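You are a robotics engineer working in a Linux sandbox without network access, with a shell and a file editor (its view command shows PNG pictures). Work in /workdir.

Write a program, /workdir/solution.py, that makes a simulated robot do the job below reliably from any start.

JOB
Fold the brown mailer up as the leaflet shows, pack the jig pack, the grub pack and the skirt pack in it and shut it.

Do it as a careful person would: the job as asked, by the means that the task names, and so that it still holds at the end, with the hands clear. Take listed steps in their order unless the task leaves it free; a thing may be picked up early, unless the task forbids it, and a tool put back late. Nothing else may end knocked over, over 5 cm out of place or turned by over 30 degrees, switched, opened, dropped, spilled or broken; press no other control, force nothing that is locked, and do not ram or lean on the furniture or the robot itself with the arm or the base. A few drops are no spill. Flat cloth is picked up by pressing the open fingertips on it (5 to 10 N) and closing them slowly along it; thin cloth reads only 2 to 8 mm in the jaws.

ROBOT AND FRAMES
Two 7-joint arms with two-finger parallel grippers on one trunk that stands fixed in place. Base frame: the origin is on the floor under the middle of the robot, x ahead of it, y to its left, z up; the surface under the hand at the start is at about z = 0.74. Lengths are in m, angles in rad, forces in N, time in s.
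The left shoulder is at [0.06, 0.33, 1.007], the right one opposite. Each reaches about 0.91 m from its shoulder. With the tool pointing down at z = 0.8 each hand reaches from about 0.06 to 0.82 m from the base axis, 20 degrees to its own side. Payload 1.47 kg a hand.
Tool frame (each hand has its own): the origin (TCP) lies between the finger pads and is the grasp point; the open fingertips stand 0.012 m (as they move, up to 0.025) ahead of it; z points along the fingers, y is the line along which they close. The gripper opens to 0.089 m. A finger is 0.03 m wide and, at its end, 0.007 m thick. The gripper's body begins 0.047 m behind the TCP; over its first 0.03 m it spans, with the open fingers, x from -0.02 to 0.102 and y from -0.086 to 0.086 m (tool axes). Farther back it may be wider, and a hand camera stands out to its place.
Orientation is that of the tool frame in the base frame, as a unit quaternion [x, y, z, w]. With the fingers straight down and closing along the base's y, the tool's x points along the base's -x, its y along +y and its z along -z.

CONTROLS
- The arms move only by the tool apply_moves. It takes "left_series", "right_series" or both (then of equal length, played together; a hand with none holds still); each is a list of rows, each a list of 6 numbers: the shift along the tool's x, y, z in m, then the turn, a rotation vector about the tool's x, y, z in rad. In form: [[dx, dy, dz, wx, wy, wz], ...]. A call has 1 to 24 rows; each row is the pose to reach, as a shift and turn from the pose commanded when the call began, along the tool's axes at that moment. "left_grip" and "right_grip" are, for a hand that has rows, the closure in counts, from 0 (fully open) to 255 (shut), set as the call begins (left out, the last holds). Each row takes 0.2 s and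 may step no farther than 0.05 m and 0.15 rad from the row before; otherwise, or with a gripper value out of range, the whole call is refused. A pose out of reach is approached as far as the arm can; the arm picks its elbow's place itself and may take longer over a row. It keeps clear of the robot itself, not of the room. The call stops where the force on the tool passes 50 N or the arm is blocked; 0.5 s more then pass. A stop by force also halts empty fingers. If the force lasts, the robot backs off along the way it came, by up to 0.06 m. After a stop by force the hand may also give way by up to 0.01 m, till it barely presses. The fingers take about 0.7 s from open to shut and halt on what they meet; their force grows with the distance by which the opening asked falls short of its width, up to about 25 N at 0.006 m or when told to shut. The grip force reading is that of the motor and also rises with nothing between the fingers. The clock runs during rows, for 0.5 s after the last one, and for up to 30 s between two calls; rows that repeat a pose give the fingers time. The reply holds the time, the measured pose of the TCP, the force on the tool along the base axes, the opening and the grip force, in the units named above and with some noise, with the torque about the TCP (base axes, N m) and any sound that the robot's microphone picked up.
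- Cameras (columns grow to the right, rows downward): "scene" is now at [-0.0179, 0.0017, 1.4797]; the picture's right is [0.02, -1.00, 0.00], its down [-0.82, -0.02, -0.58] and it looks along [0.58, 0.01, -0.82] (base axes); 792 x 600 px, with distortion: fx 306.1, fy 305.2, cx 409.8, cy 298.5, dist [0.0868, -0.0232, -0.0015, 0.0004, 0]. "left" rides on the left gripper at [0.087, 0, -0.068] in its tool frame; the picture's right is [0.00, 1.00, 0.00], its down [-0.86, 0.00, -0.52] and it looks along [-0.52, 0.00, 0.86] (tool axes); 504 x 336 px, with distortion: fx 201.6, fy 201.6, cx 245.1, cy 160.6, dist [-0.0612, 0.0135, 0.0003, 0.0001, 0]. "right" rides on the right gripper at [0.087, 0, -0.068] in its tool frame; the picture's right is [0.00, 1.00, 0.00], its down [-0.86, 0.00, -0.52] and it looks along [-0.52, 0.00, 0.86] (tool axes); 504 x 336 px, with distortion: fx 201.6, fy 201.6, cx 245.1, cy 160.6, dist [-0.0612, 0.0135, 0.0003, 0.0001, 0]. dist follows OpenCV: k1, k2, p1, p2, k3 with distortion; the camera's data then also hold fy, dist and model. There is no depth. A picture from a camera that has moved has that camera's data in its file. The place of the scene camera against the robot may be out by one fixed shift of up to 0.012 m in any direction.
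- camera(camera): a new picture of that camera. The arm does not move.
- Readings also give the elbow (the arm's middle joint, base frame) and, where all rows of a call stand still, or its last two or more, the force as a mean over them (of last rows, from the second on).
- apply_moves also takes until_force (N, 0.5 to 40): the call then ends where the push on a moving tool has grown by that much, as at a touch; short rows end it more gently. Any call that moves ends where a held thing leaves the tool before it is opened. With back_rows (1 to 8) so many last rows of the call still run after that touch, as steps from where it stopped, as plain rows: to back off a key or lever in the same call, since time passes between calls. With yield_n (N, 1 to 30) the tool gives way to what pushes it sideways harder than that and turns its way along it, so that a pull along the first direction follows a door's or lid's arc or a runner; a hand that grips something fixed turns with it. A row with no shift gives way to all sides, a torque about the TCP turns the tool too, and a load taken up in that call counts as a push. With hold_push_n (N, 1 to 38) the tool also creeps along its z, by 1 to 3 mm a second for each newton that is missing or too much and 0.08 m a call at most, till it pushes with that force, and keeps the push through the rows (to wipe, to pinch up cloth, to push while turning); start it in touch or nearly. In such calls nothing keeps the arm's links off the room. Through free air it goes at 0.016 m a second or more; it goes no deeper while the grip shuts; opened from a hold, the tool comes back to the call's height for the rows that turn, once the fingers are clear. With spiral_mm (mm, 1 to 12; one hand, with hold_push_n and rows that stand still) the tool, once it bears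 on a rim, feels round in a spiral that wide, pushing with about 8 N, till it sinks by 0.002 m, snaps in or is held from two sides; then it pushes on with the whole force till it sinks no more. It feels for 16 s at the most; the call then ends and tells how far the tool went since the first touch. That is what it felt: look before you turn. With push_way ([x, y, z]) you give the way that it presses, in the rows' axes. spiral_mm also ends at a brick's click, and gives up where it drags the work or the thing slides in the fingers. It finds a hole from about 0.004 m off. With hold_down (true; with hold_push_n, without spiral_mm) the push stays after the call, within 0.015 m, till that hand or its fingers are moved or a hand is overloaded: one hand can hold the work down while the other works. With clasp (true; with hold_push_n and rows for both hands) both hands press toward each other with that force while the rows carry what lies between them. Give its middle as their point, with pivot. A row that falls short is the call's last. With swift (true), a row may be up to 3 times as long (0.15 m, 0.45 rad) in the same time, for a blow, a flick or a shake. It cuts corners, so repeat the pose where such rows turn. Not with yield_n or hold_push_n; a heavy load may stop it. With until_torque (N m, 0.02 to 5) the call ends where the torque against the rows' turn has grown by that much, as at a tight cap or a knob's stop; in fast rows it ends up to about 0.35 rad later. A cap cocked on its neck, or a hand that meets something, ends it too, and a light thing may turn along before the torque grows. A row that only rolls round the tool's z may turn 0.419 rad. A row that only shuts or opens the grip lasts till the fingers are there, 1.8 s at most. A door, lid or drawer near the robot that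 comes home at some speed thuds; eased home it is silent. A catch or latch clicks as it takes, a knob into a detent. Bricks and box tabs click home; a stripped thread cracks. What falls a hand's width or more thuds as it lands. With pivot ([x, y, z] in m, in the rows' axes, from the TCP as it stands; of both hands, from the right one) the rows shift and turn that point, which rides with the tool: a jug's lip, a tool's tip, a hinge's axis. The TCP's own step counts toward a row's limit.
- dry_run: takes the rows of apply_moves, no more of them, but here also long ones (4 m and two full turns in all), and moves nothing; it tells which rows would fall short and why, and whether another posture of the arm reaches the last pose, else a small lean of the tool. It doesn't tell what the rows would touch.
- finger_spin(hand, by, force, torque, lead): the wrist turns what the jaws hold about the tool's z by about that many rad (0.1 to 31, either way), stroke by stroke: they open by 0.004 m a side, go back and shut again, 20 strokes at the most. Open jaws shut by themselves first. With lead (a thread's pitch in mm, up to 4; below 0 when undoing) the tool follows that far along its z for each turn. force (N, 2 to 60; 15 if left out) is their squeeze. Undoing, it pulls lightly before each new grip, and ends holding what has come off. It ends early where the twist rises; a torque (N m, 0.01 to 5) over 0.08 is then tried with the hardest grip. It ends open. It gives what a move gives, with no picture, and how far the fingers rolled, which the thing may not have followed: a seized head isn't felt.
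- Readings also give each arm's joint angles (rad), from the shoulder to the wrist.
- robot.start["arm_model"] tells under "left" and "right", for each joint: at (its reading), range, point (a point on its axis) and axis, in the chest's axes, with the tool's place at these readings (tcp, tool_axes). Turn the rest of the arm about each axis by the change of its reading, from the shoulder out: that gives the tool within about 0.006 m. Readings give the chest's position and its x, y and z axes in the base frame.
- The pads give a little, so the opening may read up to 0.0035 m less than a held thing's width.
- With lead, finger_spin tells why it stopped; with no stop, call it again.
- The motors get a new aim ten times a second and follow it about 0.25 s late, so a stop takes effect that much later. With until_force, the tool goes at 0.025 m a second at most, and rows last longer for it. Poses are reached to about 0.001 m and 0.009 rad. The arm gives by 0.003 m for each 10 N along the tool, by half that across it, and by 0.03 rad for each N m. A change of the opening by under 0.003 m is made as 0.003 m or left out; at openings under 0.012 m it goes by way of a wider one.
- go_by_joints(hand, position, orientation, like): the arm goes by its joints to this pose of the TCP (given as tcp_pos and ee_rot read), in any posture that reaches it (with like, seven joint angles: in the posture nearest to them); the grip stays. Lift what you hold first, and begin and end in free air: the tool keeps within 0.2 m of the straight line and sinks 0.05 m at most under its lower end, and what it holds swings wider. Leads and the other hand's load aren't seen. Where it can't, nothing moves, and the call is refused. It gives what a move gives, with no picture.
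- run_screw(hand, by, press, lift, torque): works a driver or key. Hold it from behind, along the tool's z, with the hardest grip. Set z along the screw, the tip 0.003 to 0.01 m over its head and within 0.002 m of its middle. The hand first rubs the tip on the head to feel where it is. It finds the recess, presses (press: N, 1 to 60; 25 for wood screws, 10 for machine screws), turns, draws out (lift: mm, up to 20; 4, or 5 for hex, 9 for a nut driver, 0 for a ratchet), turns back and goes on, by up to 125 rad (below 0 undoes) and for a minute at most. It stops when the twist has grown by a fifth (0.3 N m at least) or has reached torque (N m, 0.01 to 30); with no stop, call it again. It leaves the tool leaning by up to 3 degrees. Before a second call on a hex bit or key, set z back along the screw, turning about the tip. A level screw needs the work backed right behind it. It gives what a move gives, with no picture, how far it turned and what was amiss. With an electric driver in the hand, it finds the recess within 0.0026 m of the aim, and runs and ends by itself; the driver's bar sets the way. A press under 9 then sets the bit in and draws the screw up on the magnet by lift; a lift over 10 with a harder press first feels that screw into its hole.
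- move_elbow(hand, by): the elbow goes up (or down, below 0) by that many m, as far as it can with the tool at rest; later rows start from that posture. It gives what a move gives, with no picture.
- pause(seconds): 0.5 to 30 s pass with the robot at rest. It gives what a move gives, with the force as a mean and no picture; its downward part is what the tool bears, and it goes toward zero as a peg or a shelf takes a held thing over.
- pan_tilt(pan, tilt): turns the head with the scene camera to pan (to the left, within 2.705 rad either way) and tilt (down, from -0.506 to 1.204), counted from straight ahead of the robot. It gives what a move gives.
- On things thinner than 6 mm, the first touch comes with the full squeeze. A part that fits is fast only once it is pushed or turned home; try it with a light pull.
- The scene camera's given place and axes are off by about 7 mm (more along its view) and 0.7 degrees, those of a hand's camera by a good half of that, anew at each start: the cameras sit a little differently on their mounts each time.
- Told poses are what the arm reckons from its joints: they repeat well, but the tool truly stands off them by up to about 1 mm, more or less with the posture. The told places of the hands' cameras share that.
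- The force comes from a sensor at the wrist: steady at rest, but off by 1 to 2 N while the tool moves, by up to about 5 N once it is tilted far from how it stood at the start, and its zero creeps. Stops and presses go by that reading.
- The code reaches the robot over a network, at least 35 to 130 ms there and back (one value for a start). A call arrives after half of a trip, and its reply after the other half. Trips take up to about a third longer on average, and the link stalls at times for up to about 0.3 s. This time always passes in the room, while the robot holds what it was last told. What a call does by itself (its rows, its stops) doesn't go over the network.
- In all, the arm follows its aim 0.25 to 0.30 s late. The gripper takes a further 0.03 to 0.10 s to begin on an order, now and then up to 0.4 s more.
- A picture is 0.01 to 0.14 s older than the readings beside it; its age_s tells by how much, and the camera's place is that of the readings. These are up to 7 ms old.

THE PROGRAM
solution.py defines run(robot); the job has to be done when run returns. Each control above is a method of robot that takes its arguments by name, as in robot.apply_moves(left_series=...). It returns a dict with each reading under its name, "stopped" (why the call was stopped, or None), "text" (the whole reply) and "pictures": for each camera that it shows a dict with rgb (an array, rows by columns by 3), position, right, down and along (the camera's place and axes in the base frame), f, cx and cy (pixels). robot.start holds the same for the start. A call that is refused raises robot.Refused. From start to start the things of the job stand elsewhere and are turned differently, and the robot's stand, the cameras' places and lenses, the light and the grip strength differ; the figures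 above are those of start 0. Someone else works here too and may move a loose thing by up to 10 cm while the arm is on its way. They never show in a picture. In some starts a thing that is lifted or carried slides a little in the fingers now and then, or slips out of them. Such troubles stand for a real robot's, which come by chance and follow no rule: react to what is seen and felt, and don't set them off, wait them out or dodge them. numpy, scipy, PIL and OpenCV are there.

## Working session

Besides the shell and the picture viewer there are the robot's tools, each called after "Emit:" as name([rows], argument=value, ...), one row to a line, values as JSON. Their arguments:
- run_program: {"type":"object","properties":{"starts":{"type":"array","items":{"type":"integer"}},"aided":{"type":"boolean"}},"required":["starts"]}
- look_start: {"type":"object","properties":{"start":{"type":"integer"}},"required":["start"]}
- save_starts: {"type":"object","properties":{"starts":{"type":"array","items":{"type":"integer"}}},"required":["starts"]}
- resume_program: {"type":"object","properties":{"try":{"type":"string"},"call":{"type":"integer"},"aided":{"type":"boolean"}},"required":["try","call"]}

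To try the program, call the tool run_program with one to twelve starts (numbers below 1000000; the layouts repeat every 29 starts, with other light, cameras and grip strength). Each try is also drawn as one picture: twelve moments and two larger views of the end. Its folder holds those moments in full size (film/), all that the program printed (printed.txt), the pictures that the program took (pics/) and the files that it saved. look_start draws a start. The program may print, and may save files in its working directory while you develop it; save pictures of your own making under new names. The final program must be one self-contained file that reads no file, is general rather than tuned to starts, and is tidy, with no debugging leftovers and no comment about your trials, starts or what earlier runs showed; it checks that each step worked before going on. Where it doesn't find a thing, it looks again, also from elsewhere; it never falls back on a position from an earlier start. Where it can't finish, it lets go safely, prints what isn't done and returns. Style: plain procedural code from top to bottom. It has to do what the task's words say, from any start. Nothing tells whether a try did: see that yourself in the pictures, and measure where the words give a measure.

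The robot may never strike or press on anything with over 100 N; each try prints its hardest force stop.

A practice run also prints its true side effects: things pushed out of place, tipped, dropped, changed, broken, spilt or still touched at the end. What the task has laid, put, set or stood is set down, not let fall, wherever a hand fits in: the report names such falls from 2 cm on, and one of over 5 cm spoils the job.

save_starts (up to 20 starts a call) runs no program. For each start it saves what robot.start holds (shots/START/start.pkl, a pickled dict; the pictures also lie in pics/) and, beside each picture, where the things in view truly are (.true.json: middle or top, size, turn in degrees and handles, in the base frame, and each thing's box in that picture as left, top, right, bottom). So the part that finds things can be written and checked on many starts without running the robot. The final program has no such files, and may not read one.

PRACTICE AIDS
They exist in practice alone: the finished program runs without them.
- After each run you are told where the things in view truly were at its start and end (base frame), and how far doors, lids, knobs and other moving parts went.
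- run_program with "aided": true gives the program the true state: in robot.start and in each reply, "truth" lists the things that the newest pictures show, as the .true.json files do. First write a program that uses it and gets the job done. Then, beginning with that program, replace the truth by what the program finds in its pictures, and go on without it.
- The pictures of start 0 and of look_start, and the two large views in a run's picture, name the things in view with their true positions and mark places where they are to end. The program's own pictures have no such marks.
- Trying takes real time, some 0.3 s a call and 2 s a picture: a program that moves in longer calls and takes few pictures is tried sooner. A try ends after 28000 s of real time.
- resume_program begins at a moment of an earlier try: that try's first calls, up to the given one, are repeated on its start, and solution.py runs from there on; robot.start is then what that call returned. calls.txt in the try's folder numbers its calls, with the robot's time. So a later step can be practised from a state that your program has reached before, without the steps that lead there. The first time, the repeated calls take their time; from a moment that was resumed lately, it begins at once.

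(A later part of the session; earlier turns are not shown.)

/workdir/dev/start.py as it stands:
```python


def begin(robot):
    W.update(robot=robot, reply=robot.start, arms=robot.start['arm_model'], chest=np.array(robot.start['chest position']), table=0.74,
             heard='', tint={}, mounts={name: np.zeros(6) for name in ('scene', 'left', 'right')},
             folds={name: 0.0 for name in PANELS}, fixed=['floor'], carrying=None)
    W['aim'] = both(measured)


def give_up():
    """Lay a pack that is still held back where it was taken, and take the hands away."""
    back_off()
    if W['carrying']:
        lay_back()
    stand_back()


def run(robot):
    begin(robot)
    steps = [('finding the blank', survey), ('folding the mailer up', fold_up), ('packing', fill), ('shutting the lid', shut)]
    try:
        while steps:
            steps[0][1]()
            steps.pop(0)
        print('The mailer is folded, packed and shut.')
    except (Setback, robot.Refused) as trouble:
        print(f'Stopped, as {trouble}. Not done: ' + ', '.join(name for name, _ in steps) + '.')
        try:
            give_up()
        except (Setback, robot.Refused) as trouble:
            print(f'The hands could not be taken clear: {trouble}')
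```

```bash
cd /workdir/dev; ls; wc -l motion.py vision.py stages.py start.py; cat final.py; echo; cat /workdir/runs/066_start101/log.txt 2>/dev/null | tail -150 || ls /workdir/runs | tail
```

```text
a.png
build.sh
exp.py
final.py
h.py
h_old.py
kin.py
lib0.py
m0.png
m1.png
main.py
main_plain.py
motion.py
real.py
real_old.py
sheet.py
sim.py
solution_060.py
solution_065.py
stages.py
stages_old.py
stages_v2.py
start.py
sum.py
v059
v060
v064
v065
vh.py
vis.py
vision.py
  251 motion.py
  322 vision.py
  942 stages.py
   31 start.py
 1546 total
import re,ast,builtins,sys
t='\n\n'.join(open('/workdir/dev/%s.py'%f).read().strip('\n')+'\n' for f in('motion','vision','stages','start'))
t=''.join(l for l in t.splitlines(True) if not re.match(r'\s+(note|nn|seen)\(',l) and not l.rstrip().endswith('# dev'))
open('/workdir/solution.py','w').write(t)
tree=ast.parse(t); top=set(dir(builtins))
for n in tree.body:
    if isinstance(n,(ast.FunctionDef,ast.ClassDef)): assert n.name not in top-set(dir(builtins)),n.name; top.add(n.name)
    elif isinstance(n,(ast.Import,ast.ImportFrom)): top|={a.asname or a.name for a in n.names}
    elif isinstance(n,ast.Assign): top|={x.id for tg in n.targets for x in ast.walk(tg) if isinstance(x,ast.Name)}
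loads={x.id for x in ast.walk(tree) if isinstance(x,ast.Name) and isinstance(x.ctx,ast.Load)}
print('unused globals',top-set(dir(builtins))-loads)
for f in [n for n in ast.walk(tree) if isinstance(n,ast.FunctionDef)]:
    st={x.id for x in ast.walk(f) if isinstance(x,ast.Name) and isinstance(x.ctx,ast.Store)}|{a.arg for a in ast.walk(f) if isinstance(a,ast.arg)}|{x.name for x in ast.walk(f) if isinstance(x,(ast.FunctionDef,ast.ExceptHandler)) and x is not f and x.name}
    ld={x.id for x in ast.walk(f) if isinstance(x,ast.Name) and isinstance(x.ctx,ast.Load)}
    if st-ld-{'_'}: print(f.name,'unused',st-ld-{'_'})
    if f in tree.body and ld-st-top: print(f.name,'UNDEFINED',ld-st-top)
print(len(t.splitlines()),'lines; longest',max(map(len,t.splitlines())),'over 140:',[i+1 for i,l in enumerate(t.splitlines()) if len(l)>140])

357.1 #234 wall up [-0.1 -0.9  0.5] bro(0.46,0.229,0.741,28,0) ROW=86 RBE=88 elbowR[ 0.16 -0.21  1.26]
359.5 #235 wall free [-0.4  0.1  0.5] bro(0.46,0.229,0.742,28,0) ROW=39 RWT=1 RIW=1
366.6 #241 fit 411 402 0.0 bro(0.46,0.229,0.741,28,0) RBE=85
366.6 #241 seen [0.1, 0.4, -0.2] RFE 89/93 
374.9 #249 unmoved [0. 0. 0.] FW=85 elbowL[0.22 0.37 1.25]
378.9 #251 lid gripped [ 0.36 -0.02  0.09] 0.0029 bro(0.46,0.229,0.742,28,0)
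383.3 #252 lid upright [ 0.7 -0.3  0.9] bro(0.457,0.228,0.742,28,0) BW=88 lid=2 elbowL[0.06 0.37 1.3 ]
385.5 #257 fit 488 444 0.004 
385.5 #257 seen [-0.4, 1.0, -0.5] TF -5/0 LLW -3/1 RLW -3/1 
393.2 #259 wall up [-0.27 -0.58  0.56] err [0.1 0.2 0.1] 0.3 0.0699 ROW=85 RWT=4 RIW=3 RBE=89
396.4 #260 over [-1.4 -0.5  4. ] err [-1.5  2.   1. ] 0.4 0.0705 bro(0.456,0.23,0.741,27,0) ROW=90 RWT=91 RIW=15
397.9 #261 down 30 [-1.   0.2  2.6] err [-0.4  0.2  0.5] 0.3 0.0508 bro(0.458,0.23,0.741,28,0) RFE=89 ROW=89 RWT=96 RIW=22
399.1 #262 down 45 [-1.4  0.9  2.2] err [-0.4 -0.1  1. ] 0.3 0.0452 bro(0.459,0.229,0.741,28,0) FW=86 RWT=98 RIW=32 BW=90
400.5 #263 down 60 [-0.8  0.8  2.7] err [0.3 0.2 0.5] 0.3 0.0377 RIW=48
402.1 #264 down 68 [-1.6  0.8  1.7] err [-0.9 -0.1 -0. ] 0.3 0.0348 RIW=57 lid=2
403.2 #265 in 0.027 [-1.8  1.8  0.2] err [-0.3  0.9 -0.1] 0.3 0.0281 bro(0.46,0.229,0.742,28,0) RIW=63
404.4 #266 in 0.019 [-1.8  2.3 -0.4] err [-0.4  0.7  0.1] 0.3 0.0241 bro(0.461,0.227,0.743,28,1) FW=85 RWT=91 RIW=74
406.0 #267 squeeze [-1.1 -1.2 -1. ] err [-0.1 -0.8 -0.6] 0.4 0.0096 bro(0.46,0.23,0.743,28,1) ROW=90 RWT=70 RIW=110 BW=91
408.4 #269 closed [-0.8 -0.1  1. ] err [-0.3 -0.3  0.2] 0.2 0.0104 bro(0.46,0.231,0.741,28,0) RWT=79 RIW=100 lid=0
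   NOTE #270 heard : click, click
409.9 #270 press [-2.9 -1.3  5.9] err [0.1 0.1 3.4] 0.2 0.0104 FW=88 RWT=81 RIW=98
412.7 #272 opened [-0.73 -0.21  0.24] err [-0.  -0.4  0.5] 0.2 0.0304 bro(0.46,0.231,0.742,28,0)
426.6 #283 fit 550 539 0.003 bro(0.46,0.231,0.741,28,0)
426.6 #283 seen [-0.4, 0.5, -0.3]  
426.6 #283 DONE fold the right side wall 
433.6 #288 unmoved [0. 0. 0.] 
437.5 #290 gripped [-0.13 -0.18  0.24] 0.0029 bro(0.459,0.23,0.743,28,1)
442.0 #293 carried [0.  0.8 2.9] 0.0029 bro(0.46,0.149,0.742,0,0) FW=90
443.1 #297 fit 413 371 0.002 bro(0.459,0.149,0.742,0,0)
443.1 #297 seen [0.7, 0.2, 0.2]  
447.4 #299 rolled [-0.7  0.2  3.8] bro(0.459,0.147,0.754,0,7)
449.6 #300 under [ 0.11 -0.17  0.33] bro(0.459,0.148,0.754,0,6) elbowL[0.19 0.38 1.27]
451.1 #301 level [ 0.38  0.35 -0.26] [-1.5 -1.7  5.1] bro(0.459,0.148,0.742,0,0) LOW=10 LWT=5 LIW=5
454.3 #302 wall up [0.34 0.52 0.46] bro(0.46,0.148,0.741,0,0) LOW=86 BW=90 LWT=6 LBE=89 LIW=6 elbowL[-0.02  0.28  1.29]
456.7 #303 wall free [ 0.2 -0.2  0.6] bro(0.46,0.149,0.742,0,0) LOW=39 LWT=1 LBE=86 LIW=1
462.9 #309 fit 390 361 0.002 bro(0.459,0.149,0.741,0,0)
462.9 #309 seen [1.0, -0.6, 0.2]  
470.1 #311 wall up [0.27 0.52 0.28] err [-0.9  0.4  0.1] 0.1 0.0699 bro(0.46,0.148,0.742,0,0) LOW=84 LWT=4 LBE=89 LIW=3 elbowL[0.11 0.35 1.3 ]
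473.3 #312 over [-0.6  0.2  2. ] err [-0.4 -0.4  0.3] 0.3 0.0705 bro(0.461,0.147,0.741,0,0) LOW=90 LWT=96 LIW=9
474.9 #313 down 30 [ 0.3 -0.   2.7] err [-0.2  0.   0.3] 0.3 0.0516 bro(0.461,0.148,0.741,0,0) LWT=98 LIW=18
476.4 #314 down 45 [-0.1 -1.4  2. ] err [-0.6 -0.8 -0. ] 0.4 0.0447 bro(0.46,0.148,0.741,0,0) LIW=31
477.7 #315 down 60 [ 0.5 -1.2  2.7] err [-0.1 -0.5  0.1] 0.8 0.0371 bro(0.46,0.149,0.741,0,0) LIW=46
479.3 #316 down 68 [ 0.6 -1.7  0.4] err [-0.3 -0.3  0.4] 0.6 0.0357 bro(0.459,0.149,0.741,0,0) LIW=56
480.5 #317 in 0.027 [ 0.6 -1.3  0.1] err [-0.1 -0.9 -0.4] 0.7 0.0281 LIW=62
481.7 #318 in 0.019 [-0.1 -2.2 -1.7] err [ 0.1 -0.9  0. ] 1.0 0.0241 bro(0.46,0.151,0.743,0,1) LWT=92 LIW=72
483.2 #319 squeeze [ 0.9  1.8 -1.1] err [-0.3  0.7 -1. ] 0.5 0.0096 bro(0.46,0.148,0.742,0,1) LWT=71 LIW=109
487.0 #321 closed [ 0.32 -0.15  0.78] err [0.2 0.8 2.8] 0.3 0.0099 bro(0.46,0.148,0.742,0,0) LWT=79 LIW=100
   NOTE #322 heard : click, click
488.5 #322 press [-0.   1.4  6.1] err [0.  0.6 1.3] 0.4 0.0104 bro(0.46,0.148,0.741,0,0) LWT=83 LIW=96
491.5 #324 opened [ 0.42  0.67 -0.17] err [-0.2 -0.7 -0.2] 0.6 0.0304 bro(0.459,0.148,0.742,0,0)
516.2 #337 fit 698 610 0.005 bro(0.459,0.149,0.741,0,0)
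516.2 #337 seen [0.2, -0.4, 0.0] LWT 75/84 
516.2 #337 DONE fold the left side wall 
522.3 #340 pack seen (array([ 0.5065, -0.275 ,  0.76  ]), np.float64(96.00900683994782)) 
526.9 #343 sink [-0.19  0.03  0.25] 
528.3 #344 sink [-0.13  0.04  0.48] 
529.5 #345 sink [-0.38  0.03  0.25] 
531.3 #346 pack gripped 0.0461 [-0.46  0.2   0.35] jig(0.507,-0.274,0.76,-84,0)
536.2 #350 near end 0.034 jig(0.459,-0.131,0.9,-45,0)
538.6 #351 pack over 0.0461 [-0.6  0.3  0. ] jig(-0.022,0.025,0.153,0,16)
539.7 #355 unmoved [0. 0. 0.] 
545.2 #358 sink [-0.08 -0.03  0.15] jig(0.008,0.049,0.042,0,16) elbowR[ 0.28 -0.23  1.18]
546.6 #359 sink [ 0.05 -0.1   0.11] jig(0.008,0.053,0.029,0,16)
547.8 #360 sink [ 0.17 -0.01 -0.03] jig(0.008,0.056,0.018,0,16)
547.8 #360 pack down 0.0461 [-0.05  0.27 -0.44] 
555.0 #365 packs {'jig': (np.float32(0.141), np.float32(0.0)), 'grub': (np.float32(0.0), np.float32(0.0)), 'skirt': (np.float32(0.0), np.float32(0.0))} jig(0.008,0.058,0.011,0,0) elbowR[ 0.16 -0.29  1.28]
568.5 #374 fit 698 606 0.004 
568.5 #374 seen [0.2, -0.1, -0.1]  
568.5 #374 DONE pack the jig pack 
575.3 #377 pack seen (array([ 0.5861, -0.2632,  0.76  ]), np.float64(100.12468346415943)) 
580.0 #380 sink [ 0.03 -0.07  0.27] 
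581.3 #381 sink [-0.07  0.23  0.36] 
582.5 #382 sink [ 0.09 -0.08  0.15] 
584.3 #383 pack gripped 0.0461 [-0.15  0.08  0.46] gru(0.585,-0.261,0.76,-80,0)
589.1 #387 near end 0.036 gru(0.458,-0.13,0.901,-46,0)
591.3 #388 pack over 0.0461 [-0.5  0.2 -0.2] gru(-0.023,-0.026,0.154,0,16)
592.3 #392 unmoved [0. 0. 0.] 
597.9 #395 sink [-0.02 -0.14  0.11] gru(0.007,-0.049,0.042,0,16) elbowR[ 0.28 -0.21  1.16]
599.2 #396 sink [-0.11  0.07  0.  ] gru(0.007,-0.053,0.029,0,16)
600.4 #397 sink [-0.16  0.03  0.1 ] gru(0.007,-0.056,0.019,0,16)
600.4 #397 pack down 0.0461 [-0.38  0.19 -0.15] 
607.8 #402 packs {'jig': (np.float32(0.139), np.float32(0.0)), 'grub': (np.float32(0.107), np.float32(0.0)), 'skirt': (np.float32(0.0), np.float32(0.0))} gru(0.007,-0.059,0.011,0,0) elbowR[ 0.17 -0.31  1.28]
621.4 #411 fit 693 592 0.027 
621.4 #411 seen [0.1, -0.0, -0.0]  
621.4 #411 DONE pack the grub pack 
627.4 #414 pack seen (array([ 0.6648, -0.2502,  0.76  ]), np.float64(102.65254902696074)) 
631.5 #417 sink [-0.2  -0.07  0.26] 
632.9 #418 sink [-0.36 -0.19  0.18] 
634.1 #419 sink [-0.25 -0.01  0.03] 
635.9 #420 pack gripped 0.0455 [-0.21  0.29  0.37] ski(0.665,-0.248,0.76,-78,0)
637.7 #421 INJECT ('tilt',) ski(0.664,-0.248,0.9,-78,0)
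646.7 #426 TROUBLE no pack is between the fingers ski(0.72,-0.234,0.755,-77,17)
661.1 #436 fit 695 592 0.027 
661.1 #436 seen [0.1, -0.0, -0.1]  
661.1 #436 NOT DONE pack the skirt pack 
667.4 #439 pack seen (array([ 0.7213, -0.2329,  0.76  ]), np.float64(103.1725285334768)) 
672.0 #442 sink [-0.25 -0.2   0.24] elbowR[ 0.31 -0.28  1.16]
673.4 #443 sink [-0.06  0.    0.4 ] 
674.6 #444 sink [-0.1  -0.13  0.39] 
676.2 #445 pack gripped 0.04 [-0.2  0.   1.4] ski(0.724,-0.233,0.754,-79,17)
678.9 #447 draw clear [-0.01 -0.08  0.01] [-1.  -0.2  0. ] 
681.7 #448 pushed off [-0.32  0.    0.09] 
685.0 #452 pack seen (array([ 0.7256, -0.2322,  0.76  ]), np.float64(101.82148224902208)) 
687.4 #457 unmoved [0. 0. 0.] 
719.4 #482 dragged [1.8 0.6 4.5] ski(0.728,-0.232,0.748,-80,0)
720.9 #483 TROUBLE the fingers did not get round the skirt pack 
732.5 #493 fit 694 598 0.027 elbowR[ 0.12 -0.3   1.3 ]
732.5 #493 seen [0.2, -0.1, -0.0]  
732.5 #493 NOT DONE pack the skirt pack 
738.4 #496 pack seen (array([ 0.7278, -0.2271,  0.76  ]), np.float64(100.40774484572677)) elbowR[ 0.3  -0.28  1.18]
743.1 #499 sink [-0.15 -0.22 -0.01] 
744.5 #500 sink [-0.1  -0.09  0.32] 
745.7 #501 sink [-0.11 -0.05  0.  ] 
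747.5 #502 pack gripped 0.0397 [-0.24  0.14  0.06] 
750.2 #504 draw clear [-0.04 -0.03  0.01] [-1.  -0.2  0. ] 
753.0 #505 pushed off [-0.36 -0.03  0.16] 
756.3 #509 pack seen (array([ 0.7275, -0.2269,  0.76  ]), np.float64(100.12464897629411)) 
758.6 #514 unmoved [0. 0. 0.] 
789.0 #539 dragged [1.2 0.3 3.1] ski(0.725,-0.232,0.748,-80,0) ord(0.584,-0.262,0.746,-80,0)
790.5 #540 TROUBLE the fingers did not get round the skirt pack 
801.3 #549 fit 691 591 0.028 elbowR[ 0.12 -0.3   1.3 ]
801.3 #549 seen [0.1, 0.0, -0.1]  
801.3 #549 NOT DONE pack the skirt pack 
807.3 #552 pack seen (array([ 0.7241, -0.2279,  0.76  ]), np.float64(99.46227609706484)) elbowR[ 0.3  -0.28  1.18]
811.5 #555 sink [-0.12  0.    0.35] 
812.8 #556 sink [ 0.   -0.09  0.41] 
814.0 #557 sink [ 0.03 -0.04  0.25] 
815.6 #558 pack gripped 0.0397 [-0.08 -0.07  0.34] ski(0.724,-0.232,0.748,-80,0)
818.1 #560 draw clear [-0.01  0.02  0.01] [ 1.   0.2 -0. ] ski(0.725,-0.232,0.748,-80,0)
820.9 #561 pushed off [-0.26 -0.24  0.45] elbowR[ 0.35 -0.27  1.04]
824.1 #565 pack seen (array([ 0.7247, -0.2276,  0.76  ]), np.float64(99.46230473950725)) elbowR[ 0.3  -0.28  1.18]
826.4 #570 unmoved [0. 0. 0.] 
853.2 #592 dragged [-1.8 -0.5  4.6] ski(0.76,-0.227,0.748,-80,0)
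854.8 #593 TROUBLE the fingers did not get round the skirt pack ski(0.759,-0.227,0.748,-80,0)
865.8 #602 fit 692 595 0.027 elbowR[ 0.12 -0.3   1.3 ]
865.8 #602 seen [0.1, 0.0, -0.1]  
865.8 #602 NOT DONE pack the skirt pack 
871.7 #605 pack seen (array([ 0.7603, -0.228 ,  0.748 ]), np.float64(100.0079836866464)) elbowR[ 0.31 -0.28  1.16]
876.0 #608 sink [-0.08 -0.12  0.26] ski(0.753,-0.324,0.748,-78,0)
877.4 #609 sink [-0.11 -0.11  0.19] 
878.5 #610 sink [-0.27 -0.01  0.29] 
880.5 #611 pack gripped 0.0403 [-0.32 -0.14  0.27] 
883.1 #613 draw clear [ 0.03 -0.02  0.01] [-1.  -0.2  0. ] 
885.9 #614 pushed off [-0.2  -0.18 -0.01] 
889.0 #618 pack seen (array([ 0.7529, -0.3241,  0.748 ]), np.float64(102.52877652106676)) 
889.0 #618 TROUBLE the fingers did not get round the skirt pack 
899.8 #627 fit 701 612 0.026 elbowR[ 0.12 -0.3   1.3 ]
899.8 #627 seen [0.1, -0.1, -0.1]  
899.8 #627 NOT DONE pack the skirt pack 
real 1862 s
```

```bash
cd /workdir/dev; python final.py; wc -l ../solution.py; diff ../solution.py /tmp/current_final.py && echo same; sed -n 1,520p ../solution.py
```

```text
unused globals {'run'}
1477 lines; longest 140 over 140: []
1477 ../solution.py
same
"""Fold a roll-end mailer up from its flat blank, pack three tackle packs in it and shut it.

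The side s is 1 for the left hand and the mailer's left, and -1 for the right. In the mailer's frame the origin is the
middle of its floor, u points to the back wall, v to the side s and h up. Lengths are in m, angles in degrees.
"""
import re
from contextlib import suppress

import cv2
import numpy as np
from scipy.spatial.transform import Rotation as Rot

UP = np.array([0.0, 0.0, 1.0])
HAND = {1: 'left', -1: 'right'}
WIDTHS = [0, .0024, .0056, .0095, .0156, .0257, .0367, .0467, .0576, .0677, .0789, .0888]
COUNTS = [255, 250, 240, 230, 210, 180, 150, 120, 90, 60, 30, 0]

W = {}  # the robot, its last reply, the poses commanded and what is known of the mailer


class Setback(Exception):
    """A step did not go as planned."""


# Geometry and motion

def unit(v):
    v = np.asarray(v, float)
    return v / np.linalg.norm(v)


def sin(deg):
    return np.sin(np.radians(deg))


def cos(deg):
    return np.cos(np.radians(deg))


def turn(axis, deg):
    return Rot.from_rotvec(unit(axis) * np.radians(deg)).as_matrix()


def rotvec(R):
    return Rot.from_matrix(R).as_rotvec()


def frame(z, x):
    """Axes with this z and an x as near to the given one as can be."""
    z = unit(z)
    x = unit(np.asarray(x, float) - z * np.dot(x, z))
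    return np.column_stack([x, np.cross(z, x), z])


def tip_length(width):
    """How far the fingertips stand ahead of the TCP at this opening."""
    return np.sqrt(0.055 ** 2 - (width / 2 - 0.009) ** 2) - 0.0299


def both(value_of):
    return {s: value_of(s) for s in HAND}


def measured(s):
    r = W['reply']
    return np.array(r[HAND[s] + '_tcp_pos']), Rot.from_quat(r[HAND[s] + '_ee_rot']).as_matrix()


def force(s):
    r = W['reply']
    return np.array(r.get(HAND[s] + '_mean force', r[HAND[s] + '_ft_force']))


def opening(s):
    return W['reply'][HAND[s] + '_width']


def arm_pose(s, q):
    """The tool's place and axes, and each joint's point and axis, at these joint angles."""
    arm = W['arms'][HAND[s]]
    R, t, points, axes = np.eye(3), np.zeros(3), [], []
    for axis, point, angle in zip(arm['axis'], np.array(arm['point']), q - arm['at']):
        points.append(R @ point + t + W['chest'])
        axes.append(R @ unit(axis))
        step = turn(axis, np.degrees(angle))
        t, R = t + R @ (point - step @ point), R @ step
    return R @ arm['tcp'] + t + W['chest'], R @ np.array(arm['tool_axes']).T, np.array(points), np.array(axes)


def solve(s, pose, q, elbow=None):
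    """Joint angles near q that reach a pose, with the elbow at this y if given, and by how much they miss it."""
    for _ in range(100):
        at, axes_at, points, axes = arm_pose(s, q)
        error = np.r_[pose[0] - at, 0.3 * rotvec(pose[1] @ axes_at.T), elbow - points[3, 1] if elbow else 0]
        if np.linalg.norm(error) < 3e-4:
            break
        sideways = np.cross(axes, points[3] - points)[:, 1] * (np.arange(7) < 3) * bool(elbow)
        J = np.vstack([np.cross(axes, at - points).T, 0.3 * axes.T, sideways])
        dq = J.T @ np.linalg.solve(J @ J.T + 1e-4 * np.eye(7), error)
        q = q + dq * min(1, 0.3 / np.abs(dq).max())
    return q, np.linalg.norm(error)


def posture(s, pose, descent=0.0):
    """Joint angles for a pose that keep the elbow inside the right shoulder, where a wall may be, also on the way down."""
    arm, options, limit = W['arms'][HAND[s]], [], -0.337 if descent else -0.305
    wrist = pose[0] - 0.247 * pose[1][:, 2] - W['chest'] - arm['point'][0]
    for twist, elbow in ((0, None), (0.6, -0.29), (-0.6, -0.29), (1.2, -0.26), (-1.2, -0.26)):
        q = np.array([-s * np.arctan2(wrist[1], wrist[0]) - twist, -0.3 if twist > 0 else 0.3, twist, 1.9, 0, 1.0, 0])
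        left_over = arm_pose(s, q)[1].T @ pose[1]
        q[6] = -s * np.arctan2(left_over[1, 0], left_over[0, 0])
        q = lower = (solve(s, pose, q, elbow)[0] + np.pi) % (2 * np.pi) - np.pi
        cost = 0.0
        for depth in np.arange(0, descent + 0.01, 0.035):
            lower, miss = solve(s, shifted(pose, -depth * UP), lower)
            margin = ((lower - np.array(arm['range']).T) * [[1], [-1]]).min()
            cost = max(cost, 10 * max(miss - 0.001, 0) + max(limit - arm_pose(s, lower)[2][3, 1], 0) + 0.1 * max(0.2 - margin, 0))
        options.append((cost + 0.001 * abs(q[2]), len(options), q))
        if options[0][0] < 0.0005:
            break
    return min(options)[2]


def within_reach(s, pose):
    """A pose, leaned outward about the fingertips as far as the arm's length calls for."""
    tip = pose[0] + 0.023 * pose[1][:, 2]
    out = tip - W['chest'] - W['arms'][HAND[s]]['point'][0]
    for lean in range(45):
        R = turn(np.cross(out, UP), lean) @ pose[1]
        if np.linalg.norm(out - 0.27 * R[:, 2]) < 0.7:
            break
    return tip - 0.023 * R[:, 2], R


def take(reply, hands):
    """Keep a reply; returns the row at which something slid out of the fingers, if it did."""
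    W['reply'] = reply
    W['heard'] = W.get('heard', '') + str(reply.get('heard', ''))
    why = reply['stopped'] or next((f'{key}: {reply[key]}' for key in reply if 'out of reach' in key), None)
    if why is None:
        return None
    for s in hands:
        W['aim'][s] = measured(s)
    if 'held thing left' not in why:
        raise Setback(why)
    row = re.search(r'row (\d+)', why)
    return int(row.group(1)) if row else 1


def split(s, R):
    """An orientation as a tilt from straight down and a heading that keeps the wrist off its stop."""
    axis = np.cross(-UP, R[:, 2])
    tilt = axis * np.arccos(np.clip(-R[2, 2], -1, 1)) / max(np.linalg.norm(axis), 1e-9)
    x = Rot.from_rotvec(-tilt).apply(R[:, 0])
    stop = np.radians(165 if s == 1 else 225)
    return np.r_[tilt, stop - (stop - np.arctan2(x[1], x[0])) % (2 * np.pi)]


def joined(parts):
    return Rot.from_rotvec(parts[:3]).as_matrix() @ frame(-UP, (np.cos(parts[3]), np.sin(parts[3]), 0))


def rows_through(s, poses, step):
    """Poses from the one last commanded through the given ones, in steps that a row may take."""
    rows, (p0, R0) = [], W['aim'][s]
    for p, R in poses:
        a, b = split(s, R0), split(s, R)
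        n = int(max(1, np.ceil(np.linalg.norm(p - p0) / step)))
        while True:
            Rs = [joined(a + (b - a) * k / n) for k in range(n + 1)]
            if all(np.linalg.norm(rotvec(A.T @ B)) < 0.145 for A, B in zip(Rs, Rs[1:])):
                break
            n += 1
        rows += [(p0 + (p - p0) * k / n, Rs[k]) for k in range(1, n + 1)]
        p0, R0 = p, R
    return rows


def move_both(paths, step=0.045, rest=0, widths={}):
    """Lead hands through their poses, rest for some rows at the end, and set their openings at the beginning."""
    rows = {s: rows_through(s, poses, step) for s, poses in paths.items()}
    n = max(map(len, rows.values())) + rest
    rows = {s: r + r[-1:] * (n - len(r)) for s, r in rows.items()}
    for i in range(0, n, 24):
        call = {}
        for s in rows:
            p0, R0 = W['aim'][s]
            call[HAND[s] + '_series'] = [np.r_[R0.T @ (p - p0), rotvec(R0.T @ R)].tolist() for p, R in rows[s][i:i + 24]]
            if widths.get(s) is not None:
                call[HAND[s] + '_grip'] = int(round(np.interp(widths[s], WIDTHS, COUNTS)))
        reply = W['robot'].apply_moves(**call)
        W['aim'].update({s: r[i:i + 24][-1] for s, r in rows.items()})
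        row = take(reply, rows)
        if row:
            return move_both({s: r[i + row - 1:] for s, r in rows.items()}, step, 0, widths)


def move(s, *poses, step=0.045, rest=0, width=None):
    move_both({s: poses}, step, rest, {s: width})


def shifted(pose, by):
    return pose[0] + by, pose[1]


def shift(s, by, **how):
    move(s, shifted(W['aim'][s], by), **how)


def swing(s, pose, descent=0.0):
    """Go to a pose by the joints, in a good posture; if no way is found, ask again from a little higher."""
    goal = dict(position=pose[0].tolist(), orientation=Rot.from_matrix(pose[1]).as_quat().tolist(), like=posture(s, pose, descent).tolist())
    for _ in range(5):
        try:
            reply = W['robot'].go_by_joints(hand=HAND[s], **goal)
        except W['robot'].Refused:
            shift(s, 0.01 * UP)
            continue
        W['aim'][s] = pose
        if not take(reply, [s]):
            return
    raise Setback(f'the {HAND[s]} arm found no way to its pose')


def wait(seconds):
    take(W['robot'].pause(seconds=seconds), [])


def way(s, v):
    """A direction given in the mailer's axes, mirrored for the side s, in the base frame."""
    return turn(UP, W['box'][2]) @ (np.array([1, s, 1]) * v)


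def spot(s, p):
    """A point given in the mailer's frame, mirrored for the side s, in the base frame."""
    return np.array([W['box'][0], W['box'][1], W['table']]) + way(s, p)


def at(s, p, z, x, width=0.0, pad=None, corner=0.0):
    """Tool pose that has its fingertip at p, all in the mailer's frame mirrored for the side s."""
    R = frame(way(s, z), way(s, x))
    tcp = spot(s, p) - tip_length(width) * R[:, 2] - corner * R[:, 0]
    if pad is not None:
        tcp -= width / 2 * R[:, 1] * np.sign(R[:, 1] @ way(s, pad))
    return tcp, R


def tip_in_box(s, width=0.0, corner=0.0):
    p, R = measured(s)
    tip = p + tip_length(width) * R[:, 2] + corner * R[:, 0]
    return np.array([1, s, 1]) * (turn(UP, -W['box'][2]) @ (tip - spot(s, np.zeros(3))))


# Seeing the mailer and the packs

EAR = np.array([(3, 0), (71, 0), (68, 38), (55, 63), (6, 63), (3, 60)]) / 1000
WING = np.array([(3, 0), (4.5, 11), (9, 21), (15.5, 31), (25, 41), (38, 51), (57, 63.5), (100, 63.5), (122.5, 0)]) / 1000
FLAP = np.array([(0, -92.5), (46, -92.5), (60, -86), (66, -72), (66, 72), (60, 86), (46, 92.5), (0, 92.5)]) / 1000


def oblong(u0, u1, v0, v1):
    return np.array([(u0, v0), (u1, v0), (u1, v1), (u0, v1)])


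def blank():
    """The panels as (parent, point of the hinge, its axis, outline); u points to the lid and v to the left."""
    panels = {'floor': (None, (0.0665, 0), (0, 1, 0), oblong(-0.133, 0, -0.108, 0.108)),
              'front': ('floor', (-0.133, 0), (0, 1, 0), oblong(-0.0735, 0, -0.105, 0.105)),
              'back': (None, (0.0665, 0), (0, -1, 0), oblong(0, 0.0725, -0.105, 0.105)),
              'lid': ('back', (0.0725, 0), (0, -1, 0), oblong(0, 0.130, -0.097, 0.097)),
              'flap': ('lid', (0.130, 0), (0, -1, 0), FLAP)}
    for s, side in HAND.items():
        panels[side + ' front ear'] = ('front', (0, 0.105 * s), (s, 0, 0), EAR * (-1, s))
        panels[side + ' back ear'] = ('back', (0, 0.105 * s), (s, 0, 0), EAR * (1, s))
        panels[side + ' wing'] = ('lid', (0, 0.097 * s), (s, 0, 0), WING * (1, s))
        panels[side + ' wall'] = ('floor', (-0.0665, 0.108 * s), (s, 0, 0), oblong(-0.068, 0.068, 0, 0.073 * s))
        panels[side + ' top'] = (side + ' wall', (0, 0.073 * s), (s, 0, 0), oblong(-0.061, 0.061, 0, 0.007 * s))
        panels[side + ' inner'] = (side + ' top', (0, 0.007 * s), (s, 0, 0), oblong(-0.061, 0.061, 0, 0.072 * s))
    return panels


def rim(outline):
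    """Points round an outline, each with its outward direction; corners have none."""
    points = []
    for a, b in zip(outline, np.roll(outline, -1, axis=0)):
        out = unit((b - a)[::-1] * (1, -1))
        out *= np.sign(out @ (a - outline.mean(0)))
        n = int(np.linalg.norm(b - a) / 0.007)
        points += [[(*a, 0), (0, 0, 0)]] + [[(*(a + (b - a) * (k + 0.5) / n), 0), (*out, 0)] for k in range(n)]
    return np.array(points, float)


PANELS = blank()
RIMS = {name: rim(panel[3]) for name, panel in PANELS.items()}
ENDS = np.cumsum([len(points) for points in RIMS.values()])[:-1]


def shape(box, folds):
    """Rim points of the mailer in the base frame, with their outward directions and their panels' normals."""
    placed, parts = {None: (turn(UP, box[2]), np.array([box[0], box[1], W['table'] + 0.0015]))}, []
    for name, (parent, point, axis, _) in PANELS.items():
        R, p = placed[parent]
        R, p = placed[name] = R @ cv2.Rodrigues(np.radians(folds.get(name, 0.0)) * np.array(axis, float))[0], p + R[:, :2] @ point
        points = RIMS[name] @ R.T
        parts.append((points[:, 0] + p, points[:, 1], np.tile(R[:, 2], (len(points), 1))))
    return [np.vstack(part) for part in zip(*parts)]


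def view_of(name, picture):
    """A picture freed of distortion and colour cast, with its pixels sorted into card and table."""
    K = np.array([[picture['f'], 0, picture['cx']], [0, picture['fy'], picture['cy']], [0, 0, 1.0]])
    rgb = cv2.undistort(np.asarray(picture['rgb'], np.float32), K, np.array(picture['dist'], float)) + 1
    smooth = cv2.GaussianBlur(rgb, (0, 0), 0.8)
    if name not in W['tint']:
        red, green, blue = smooth.reshape(-1, 3).T
        greenish = smooth.reshape(-1, 3)[(green ** 2 > 1.27 * red * blue) & (green > 1.04 * red) & (green > 25)]
        if len(greenish) < 3000:
            return None
        W['tint'][name] = np.median(greenish / greenish[:, 1:2], axis=0) / (0.79, 1, 0.86)
    rgb, smooth = rgb / W['tint'][name].astype(np.float32), smooth / W['tint'][name].astype(np.float32)
    red, green, blue = smooth.transpose(2, 0, 1)
    return dict(name=name, K=K, rgb=rgb, smooth=smooth, position=np.array(picture['position'], float),
                axes=np.array([picture['right'], picture['down'], picture['along']], float),
                card=(red > 1.1 * green) & (red < 1.55 * green) & (blue < 0.83 * green) & (red > 14),
                table=(red < 0.89 * green) & (blue < 0.96 * green) & (blue > 0.68 * green) & (green > 14))


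def project(view, points, mounts=None):
    """Pixels and depths of points, with the camera's mounting error taken out."""
    error = (mounts or W['mounts'])[view['name']]
    local = ((points - view['position']) @ view['axes'].T - error[:3]) @ cv2.Rodrigues(error[3:])[0]
    depth = local[..., 2]
    return (local / np.maximum(depth, 0.005)[..., None]) @ view['K'][:2].T, depth


def sample(image, pixels):
    pixels = pixels.astype(np.float32)
    return cv2.remap(image.astype(np.float32), pixels[..., 0], pixels[..., 1], cv2.INTER_LINEAR)


def silhouette(view, points, normals):
    """Pixels that the mailer covers in a view."""
    mask = np.zeros(view['card'].shape, np.uint8)
    pixels, depth = project(view, np.stack([points + 0.0015 * normals, points - 0.0015 * normals], axis=1))
    for panel, ahead in zip(np.split(pixels, ENDS), np.split(depth > 0.02, ENDS)):
        if ahead.sum() > 2:
            cv2.fillConvexPoly(mask, cv2.convexHull((panel[ahead] * 8).round().astype(np.int32)), 1, shift=3)
    return mask > 0


def overlap(views, box, folds):
    """Areas of card and of table that the mailer would cover in the views, in this state."""
    points, _, normals = shape(box, folds)
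    areas = np.zeros(2)
    for view in views:
        mask = silhouette(view, points, normals)
        pixel = np.linalg.norm(view['position'] - spot(1, 0.04 * UP)) / view['K'][0, 0]
        areas += [pixel ** 2 * np.count_nonzero(mask & view[kind]) for kind in ('card', 'table')]
    return areas


def match(views, box, folds, strictness=1):
    return overlap(views, box, folds) @ (1, -strictness)


def climb(views, box, folds):
    """Shift and turn the pose for as long as the mailer's silhouette matches clearly better."""
    best = match(views, box, folds)
    for step in (0.04, 0.02, 0.01):
        while True:
            score, pose = max((match(views, box + nudge, folds), tuple(box + nudge))
                              for nudge in np.vstack([np.eye(3), -np.eye(3)]) * step * (1, 1, 300))
            if score < best + 0.01 * abs(best) + 1e-5:
                break
            best, box = score, np.array(pose)
    return box


def find_edges(view, points, outward, normals, reach):
    """Where the picture shows the step from card to table near each point of the mailer's silhouette."""
    pixels, depth = project(view, points)
    along = project(view, points + 0.001 * np.cross(normals, outward))[0] - pixels
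    across = along[:, ::-1] * (1, -1) / np.maximum(np.linalg.norm(along, axis=1), 1e-9)[:, None]
    across *= np.sign(np.sum(across * (project(view, points + 0.001 * outward)[0] - pixels), axis=1))[:, None]
    face = 0.0015 * np.sign(np.sum(across * (project(view, points + 0.001 * normals)[0] - pixels), axis=1))
    pixels = project(view, points + face[:, None] * normals)[0]
    steps = np.arange(-reach - 3, reach + 3.1, 0.5)
    lines = pixels[:, None] + steps[:, None] * across[:, None]
    covered = sample(silhouette(view, points, normals), pixels[:, None] + np.array([[2.0], [3.0], [4.5]]) * across[:, None])
    card, table = sample(view['card'], lines) > 0.5, sample(view['table'], lines) > 0.5
    step = card[:, :-12] & card[:, 1:-11] & table[:, 11:-1] & table[:, 12:]
    step[:, 1:-1] &= step[:, 2:] | step[:, :-2]
    use = np.flatnonzero((depth > 0.05) & (np.linalg.norm(along, axis=1) > 0.1) & (covered.max(1) < 0.5) & step.any(1))
    first = np.argmin(np.where(step[use], np.abs(steps[6:-6]), np.inf), axis=1)
    offset, warmth = steps[6 + first], view['rgb'][..., 0] - 0.79 * view['rgb'][..., 1]
    for _ in range(2 if len(use) else 0):
        window = offset[:, None] + np.arange(-3.25, 3.3, 0.5)
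        profile = sample(warmth, pixels[use, None] + window[..., None] * across[use, None])
        inside, outside = profile[:, :3].mean(1, keepdims=True), profile[:, -3:].mean(1, keepdims=True)
        offset += 0.5 * np.clip((profile - outside) / np.maximum(inside - outside, 2), 0, 1)[:, 3:-3].sum(1) - 2
    return use, face[use, None], across[use], pixels[use] + offset[:, None] * across[use]


def fit(views, box, folds, loose, cameras=(), reaches=(12, 8, 5, 3, 3)):
    """Fit the pose, the loose folds (name: spread in degrees) and the named cameras' mounts to the edges."""
    def unpack(x):
        mounts = {**W['mounts'], **dict(zip(cameras, x[3 + len(loose):].reshape(-1, 6)))}
        return x[:3], {**folds, **dict(zip(loose, x[3:]))}, mounts

    def misses(x):
        pose, angles, mounts = unpack(x)
        points, _, normals = shape(pose, angles)
        return np.concatenate([np.sum(across * (project(view, points[use] + face * normals[use], mounts)[0] - found), axis=1)
                               for view, (use, face, across, found) in zip(views, edges)])

    guess = np.r_[box, [folds.get(name, 0.0) for name in loose], np.zeros(6 * len(cameras))]
    spread = np.r_[0.02, 0.02, 10, list(loose.values()), np.tile([0.003] * 3 + [0.004] * 3, len(cameras))]
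    x = np.r_[guess[:3 + len(loose)], np.ravel([W['mounts'][name] for name in cameras])]
    for reach in reaches:
        edges = [find_edges(view, *shape(*unpack(x)[:2]), reach) for view in views]
        miss = misses(x)
        J = np.column_stack([(misses(x + 0.01 * nudge) - miss) / 0.01 for nudge in np.diag(spread)])
        change = np.zeros(len(x))
        for _ in range(6):
            weight = 1 / (1 + ((miss + J @ change) / (0.25 * reach)) ** 2) / (0.3 * reach) ** 2
            change = np.linalg.solve(J.T * weight @ J + np.eye(len(x)), (guess - x) / spread - J.T @ (weight * miss))
        x = x + change * spread
        W['mounts'] = unpack(x)[2]
    return *unpack(x)[:2], misses(x)


def from_above(view, kind, xs, ys, z):
    """One layer of a view, laid out on a level plane."""
    pixels, depth = project(view, np.stack(np.broadcast_arrays(xs[:, None], ys, z), axis=-1))
    pixels[depth < 0.05] = -9
    return sample(view[kind], pixels)


def search_blank(views):
    """Rough pose of the flat blank anywhere on the table."""
    cell, half = 0.006, 60
    xs, ys = np.arange(-0.1, 1.2, cell), np.arange(-0.7, 1.0, cell)
    votes = sum(from_above(view, 'card', xs, ys, W['table']) - from_above(view, 'table', xs, ys, W['table']) for view in views)
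    best = (-np.inf, None)
    for yaw in range(-180, 180, 4):
        stencil = np.zeros((2 * half + 1, 2 * half + 1), np.uint8)
        for panel in np.split(shape((0, 0, yaw), {})[0], ENDS):
            cv2.fillConvexPoly(stencil, cv2.convexHull((panel[:, 1::-1] / cell + half).round().astype(np.int32)), 1)
        stencil = 1.5 * stencil - 0.5 * cv2.dilate(stencil, np.ones((7, 7), np.uint8))
        score = cv2.filter2D(np.clip(votes, -1, 1), -1, stencil.astype(np.float32), borderType=cv2.BORDER_CONSTANT)
        i, j = np.unravel_index(score.argmax(), score.shape)
        best = max(best, (score[i, j], (xs[i], ys[j], yaw)))
    return np.array(best[1])


def table_edge(views):
    """x of the table's front edge, as seen from above by the hand cameras."""
    xs, ys, found = np.arange(0.12, 0.6, 0.001), np.arange(-0.1, 0.5, 0.01), []
    for view in views:
        rgb, green = (from_above(view, kind, xs, ys, W['table']) for kind in ('rgb', 'table'))
        card = from_above(view, 'card', xs, ys, W['table'])
        for k in range(len(ys)):
            i = np.argmax(np.convolve(green[:, k] > 0.5, np.ones(25), 'valid') == 25)
            if i > 20 and rgb[i - 20, k].min() > 8 and green[:i - 8, k].max() < 0.5 and card[i - 20:i, k].max() < 0.5:
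                share = rgb[i - 10:i + 11, k] @ (-1, 1, 0)
                share = np.clip((share - share[:3].mean()) / max(share[-3:].mean() - share[:3].mean(), 1), 0, 1)
                found.append(xs[i + 10] + 0.0005 - 0.001 * share.sum())
    return np.median(found) if len(found) > 15 else None


def snapshots(names=('scene', 'left', 'right')):
    wait(0.5)
    views = [view_of(name, W['robot'].camera(camera=name)['pictures'][name]) for name in names]
    return [view for view in views if view]


def well_seen(views, box, folds, miss):
    card, table = overlap(views, box, folds)
    return table < 0.06 * card and np.count_nonzero(np.abs(miss) < 1) > max(50, 0.55 * len(miss))


def look(doubtful=None):
    """Measure the mailer's pose and folds; the doubtful ones (name: angle hoped for) may stand at any angle."""
    def better(new, old):
        return match(views, *new, 5) > match(views, *old, 5) + 0.015 * match(views, *old)

    W['views'] = views = snapshots()
    doubtful = doubtful or {}
    hoped, unchanged = ((climb(views, W['box'], folds), folds) for folds in (W['folds'] | doubtful, W['folds']))
    box, folds = unchanged if better(unchanged, hoped) else hoped
    for name in 2 * list(doubtful):
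        other = max((folds | {name: a} for a in range(-10, 131, 10)), key=lambda angles: match(views, box, angles, 5))
        if better((box, other), (box, folds)):
            box, folds = climb(views, box, other), other
    loose = {name: 8 if name in doubtful else 3 for name in PANELS if name in doubtful or name not in W['fixed']}
    box, folds, miss = fit(views, box, folds, loose)
    if not well_seen(views, box, folds, miss):
        raise Setback('the mailer could not be made out')
    W['box'], W['folds'] = box, folds


def check_unmoved():
    """Look once more before a hand closes in, as the mailer may have been moved meanwhile."""
    views = snapshots()
    box = climb(views, W['box'], W['folds'])
    if match(views, box, W['folds']) > 1.05 * match(views, W['box'], W['folds']):
        raise Setback('the mailer has moved')


def in_box(point):
    return turn(UP, -W['box'][2]) @ (point - spot(1, np.zeros(3)))


def over_floor(point):
    return np.all(np.abs(in_box(point)[:2]) < (0.066, 0.1))


def pack_blobs(view, height):
    """Oblongs of a pack's size and colour as (misfit, middle, direction of the long side, is on the bare table)."""
    cell = 0.0015
```

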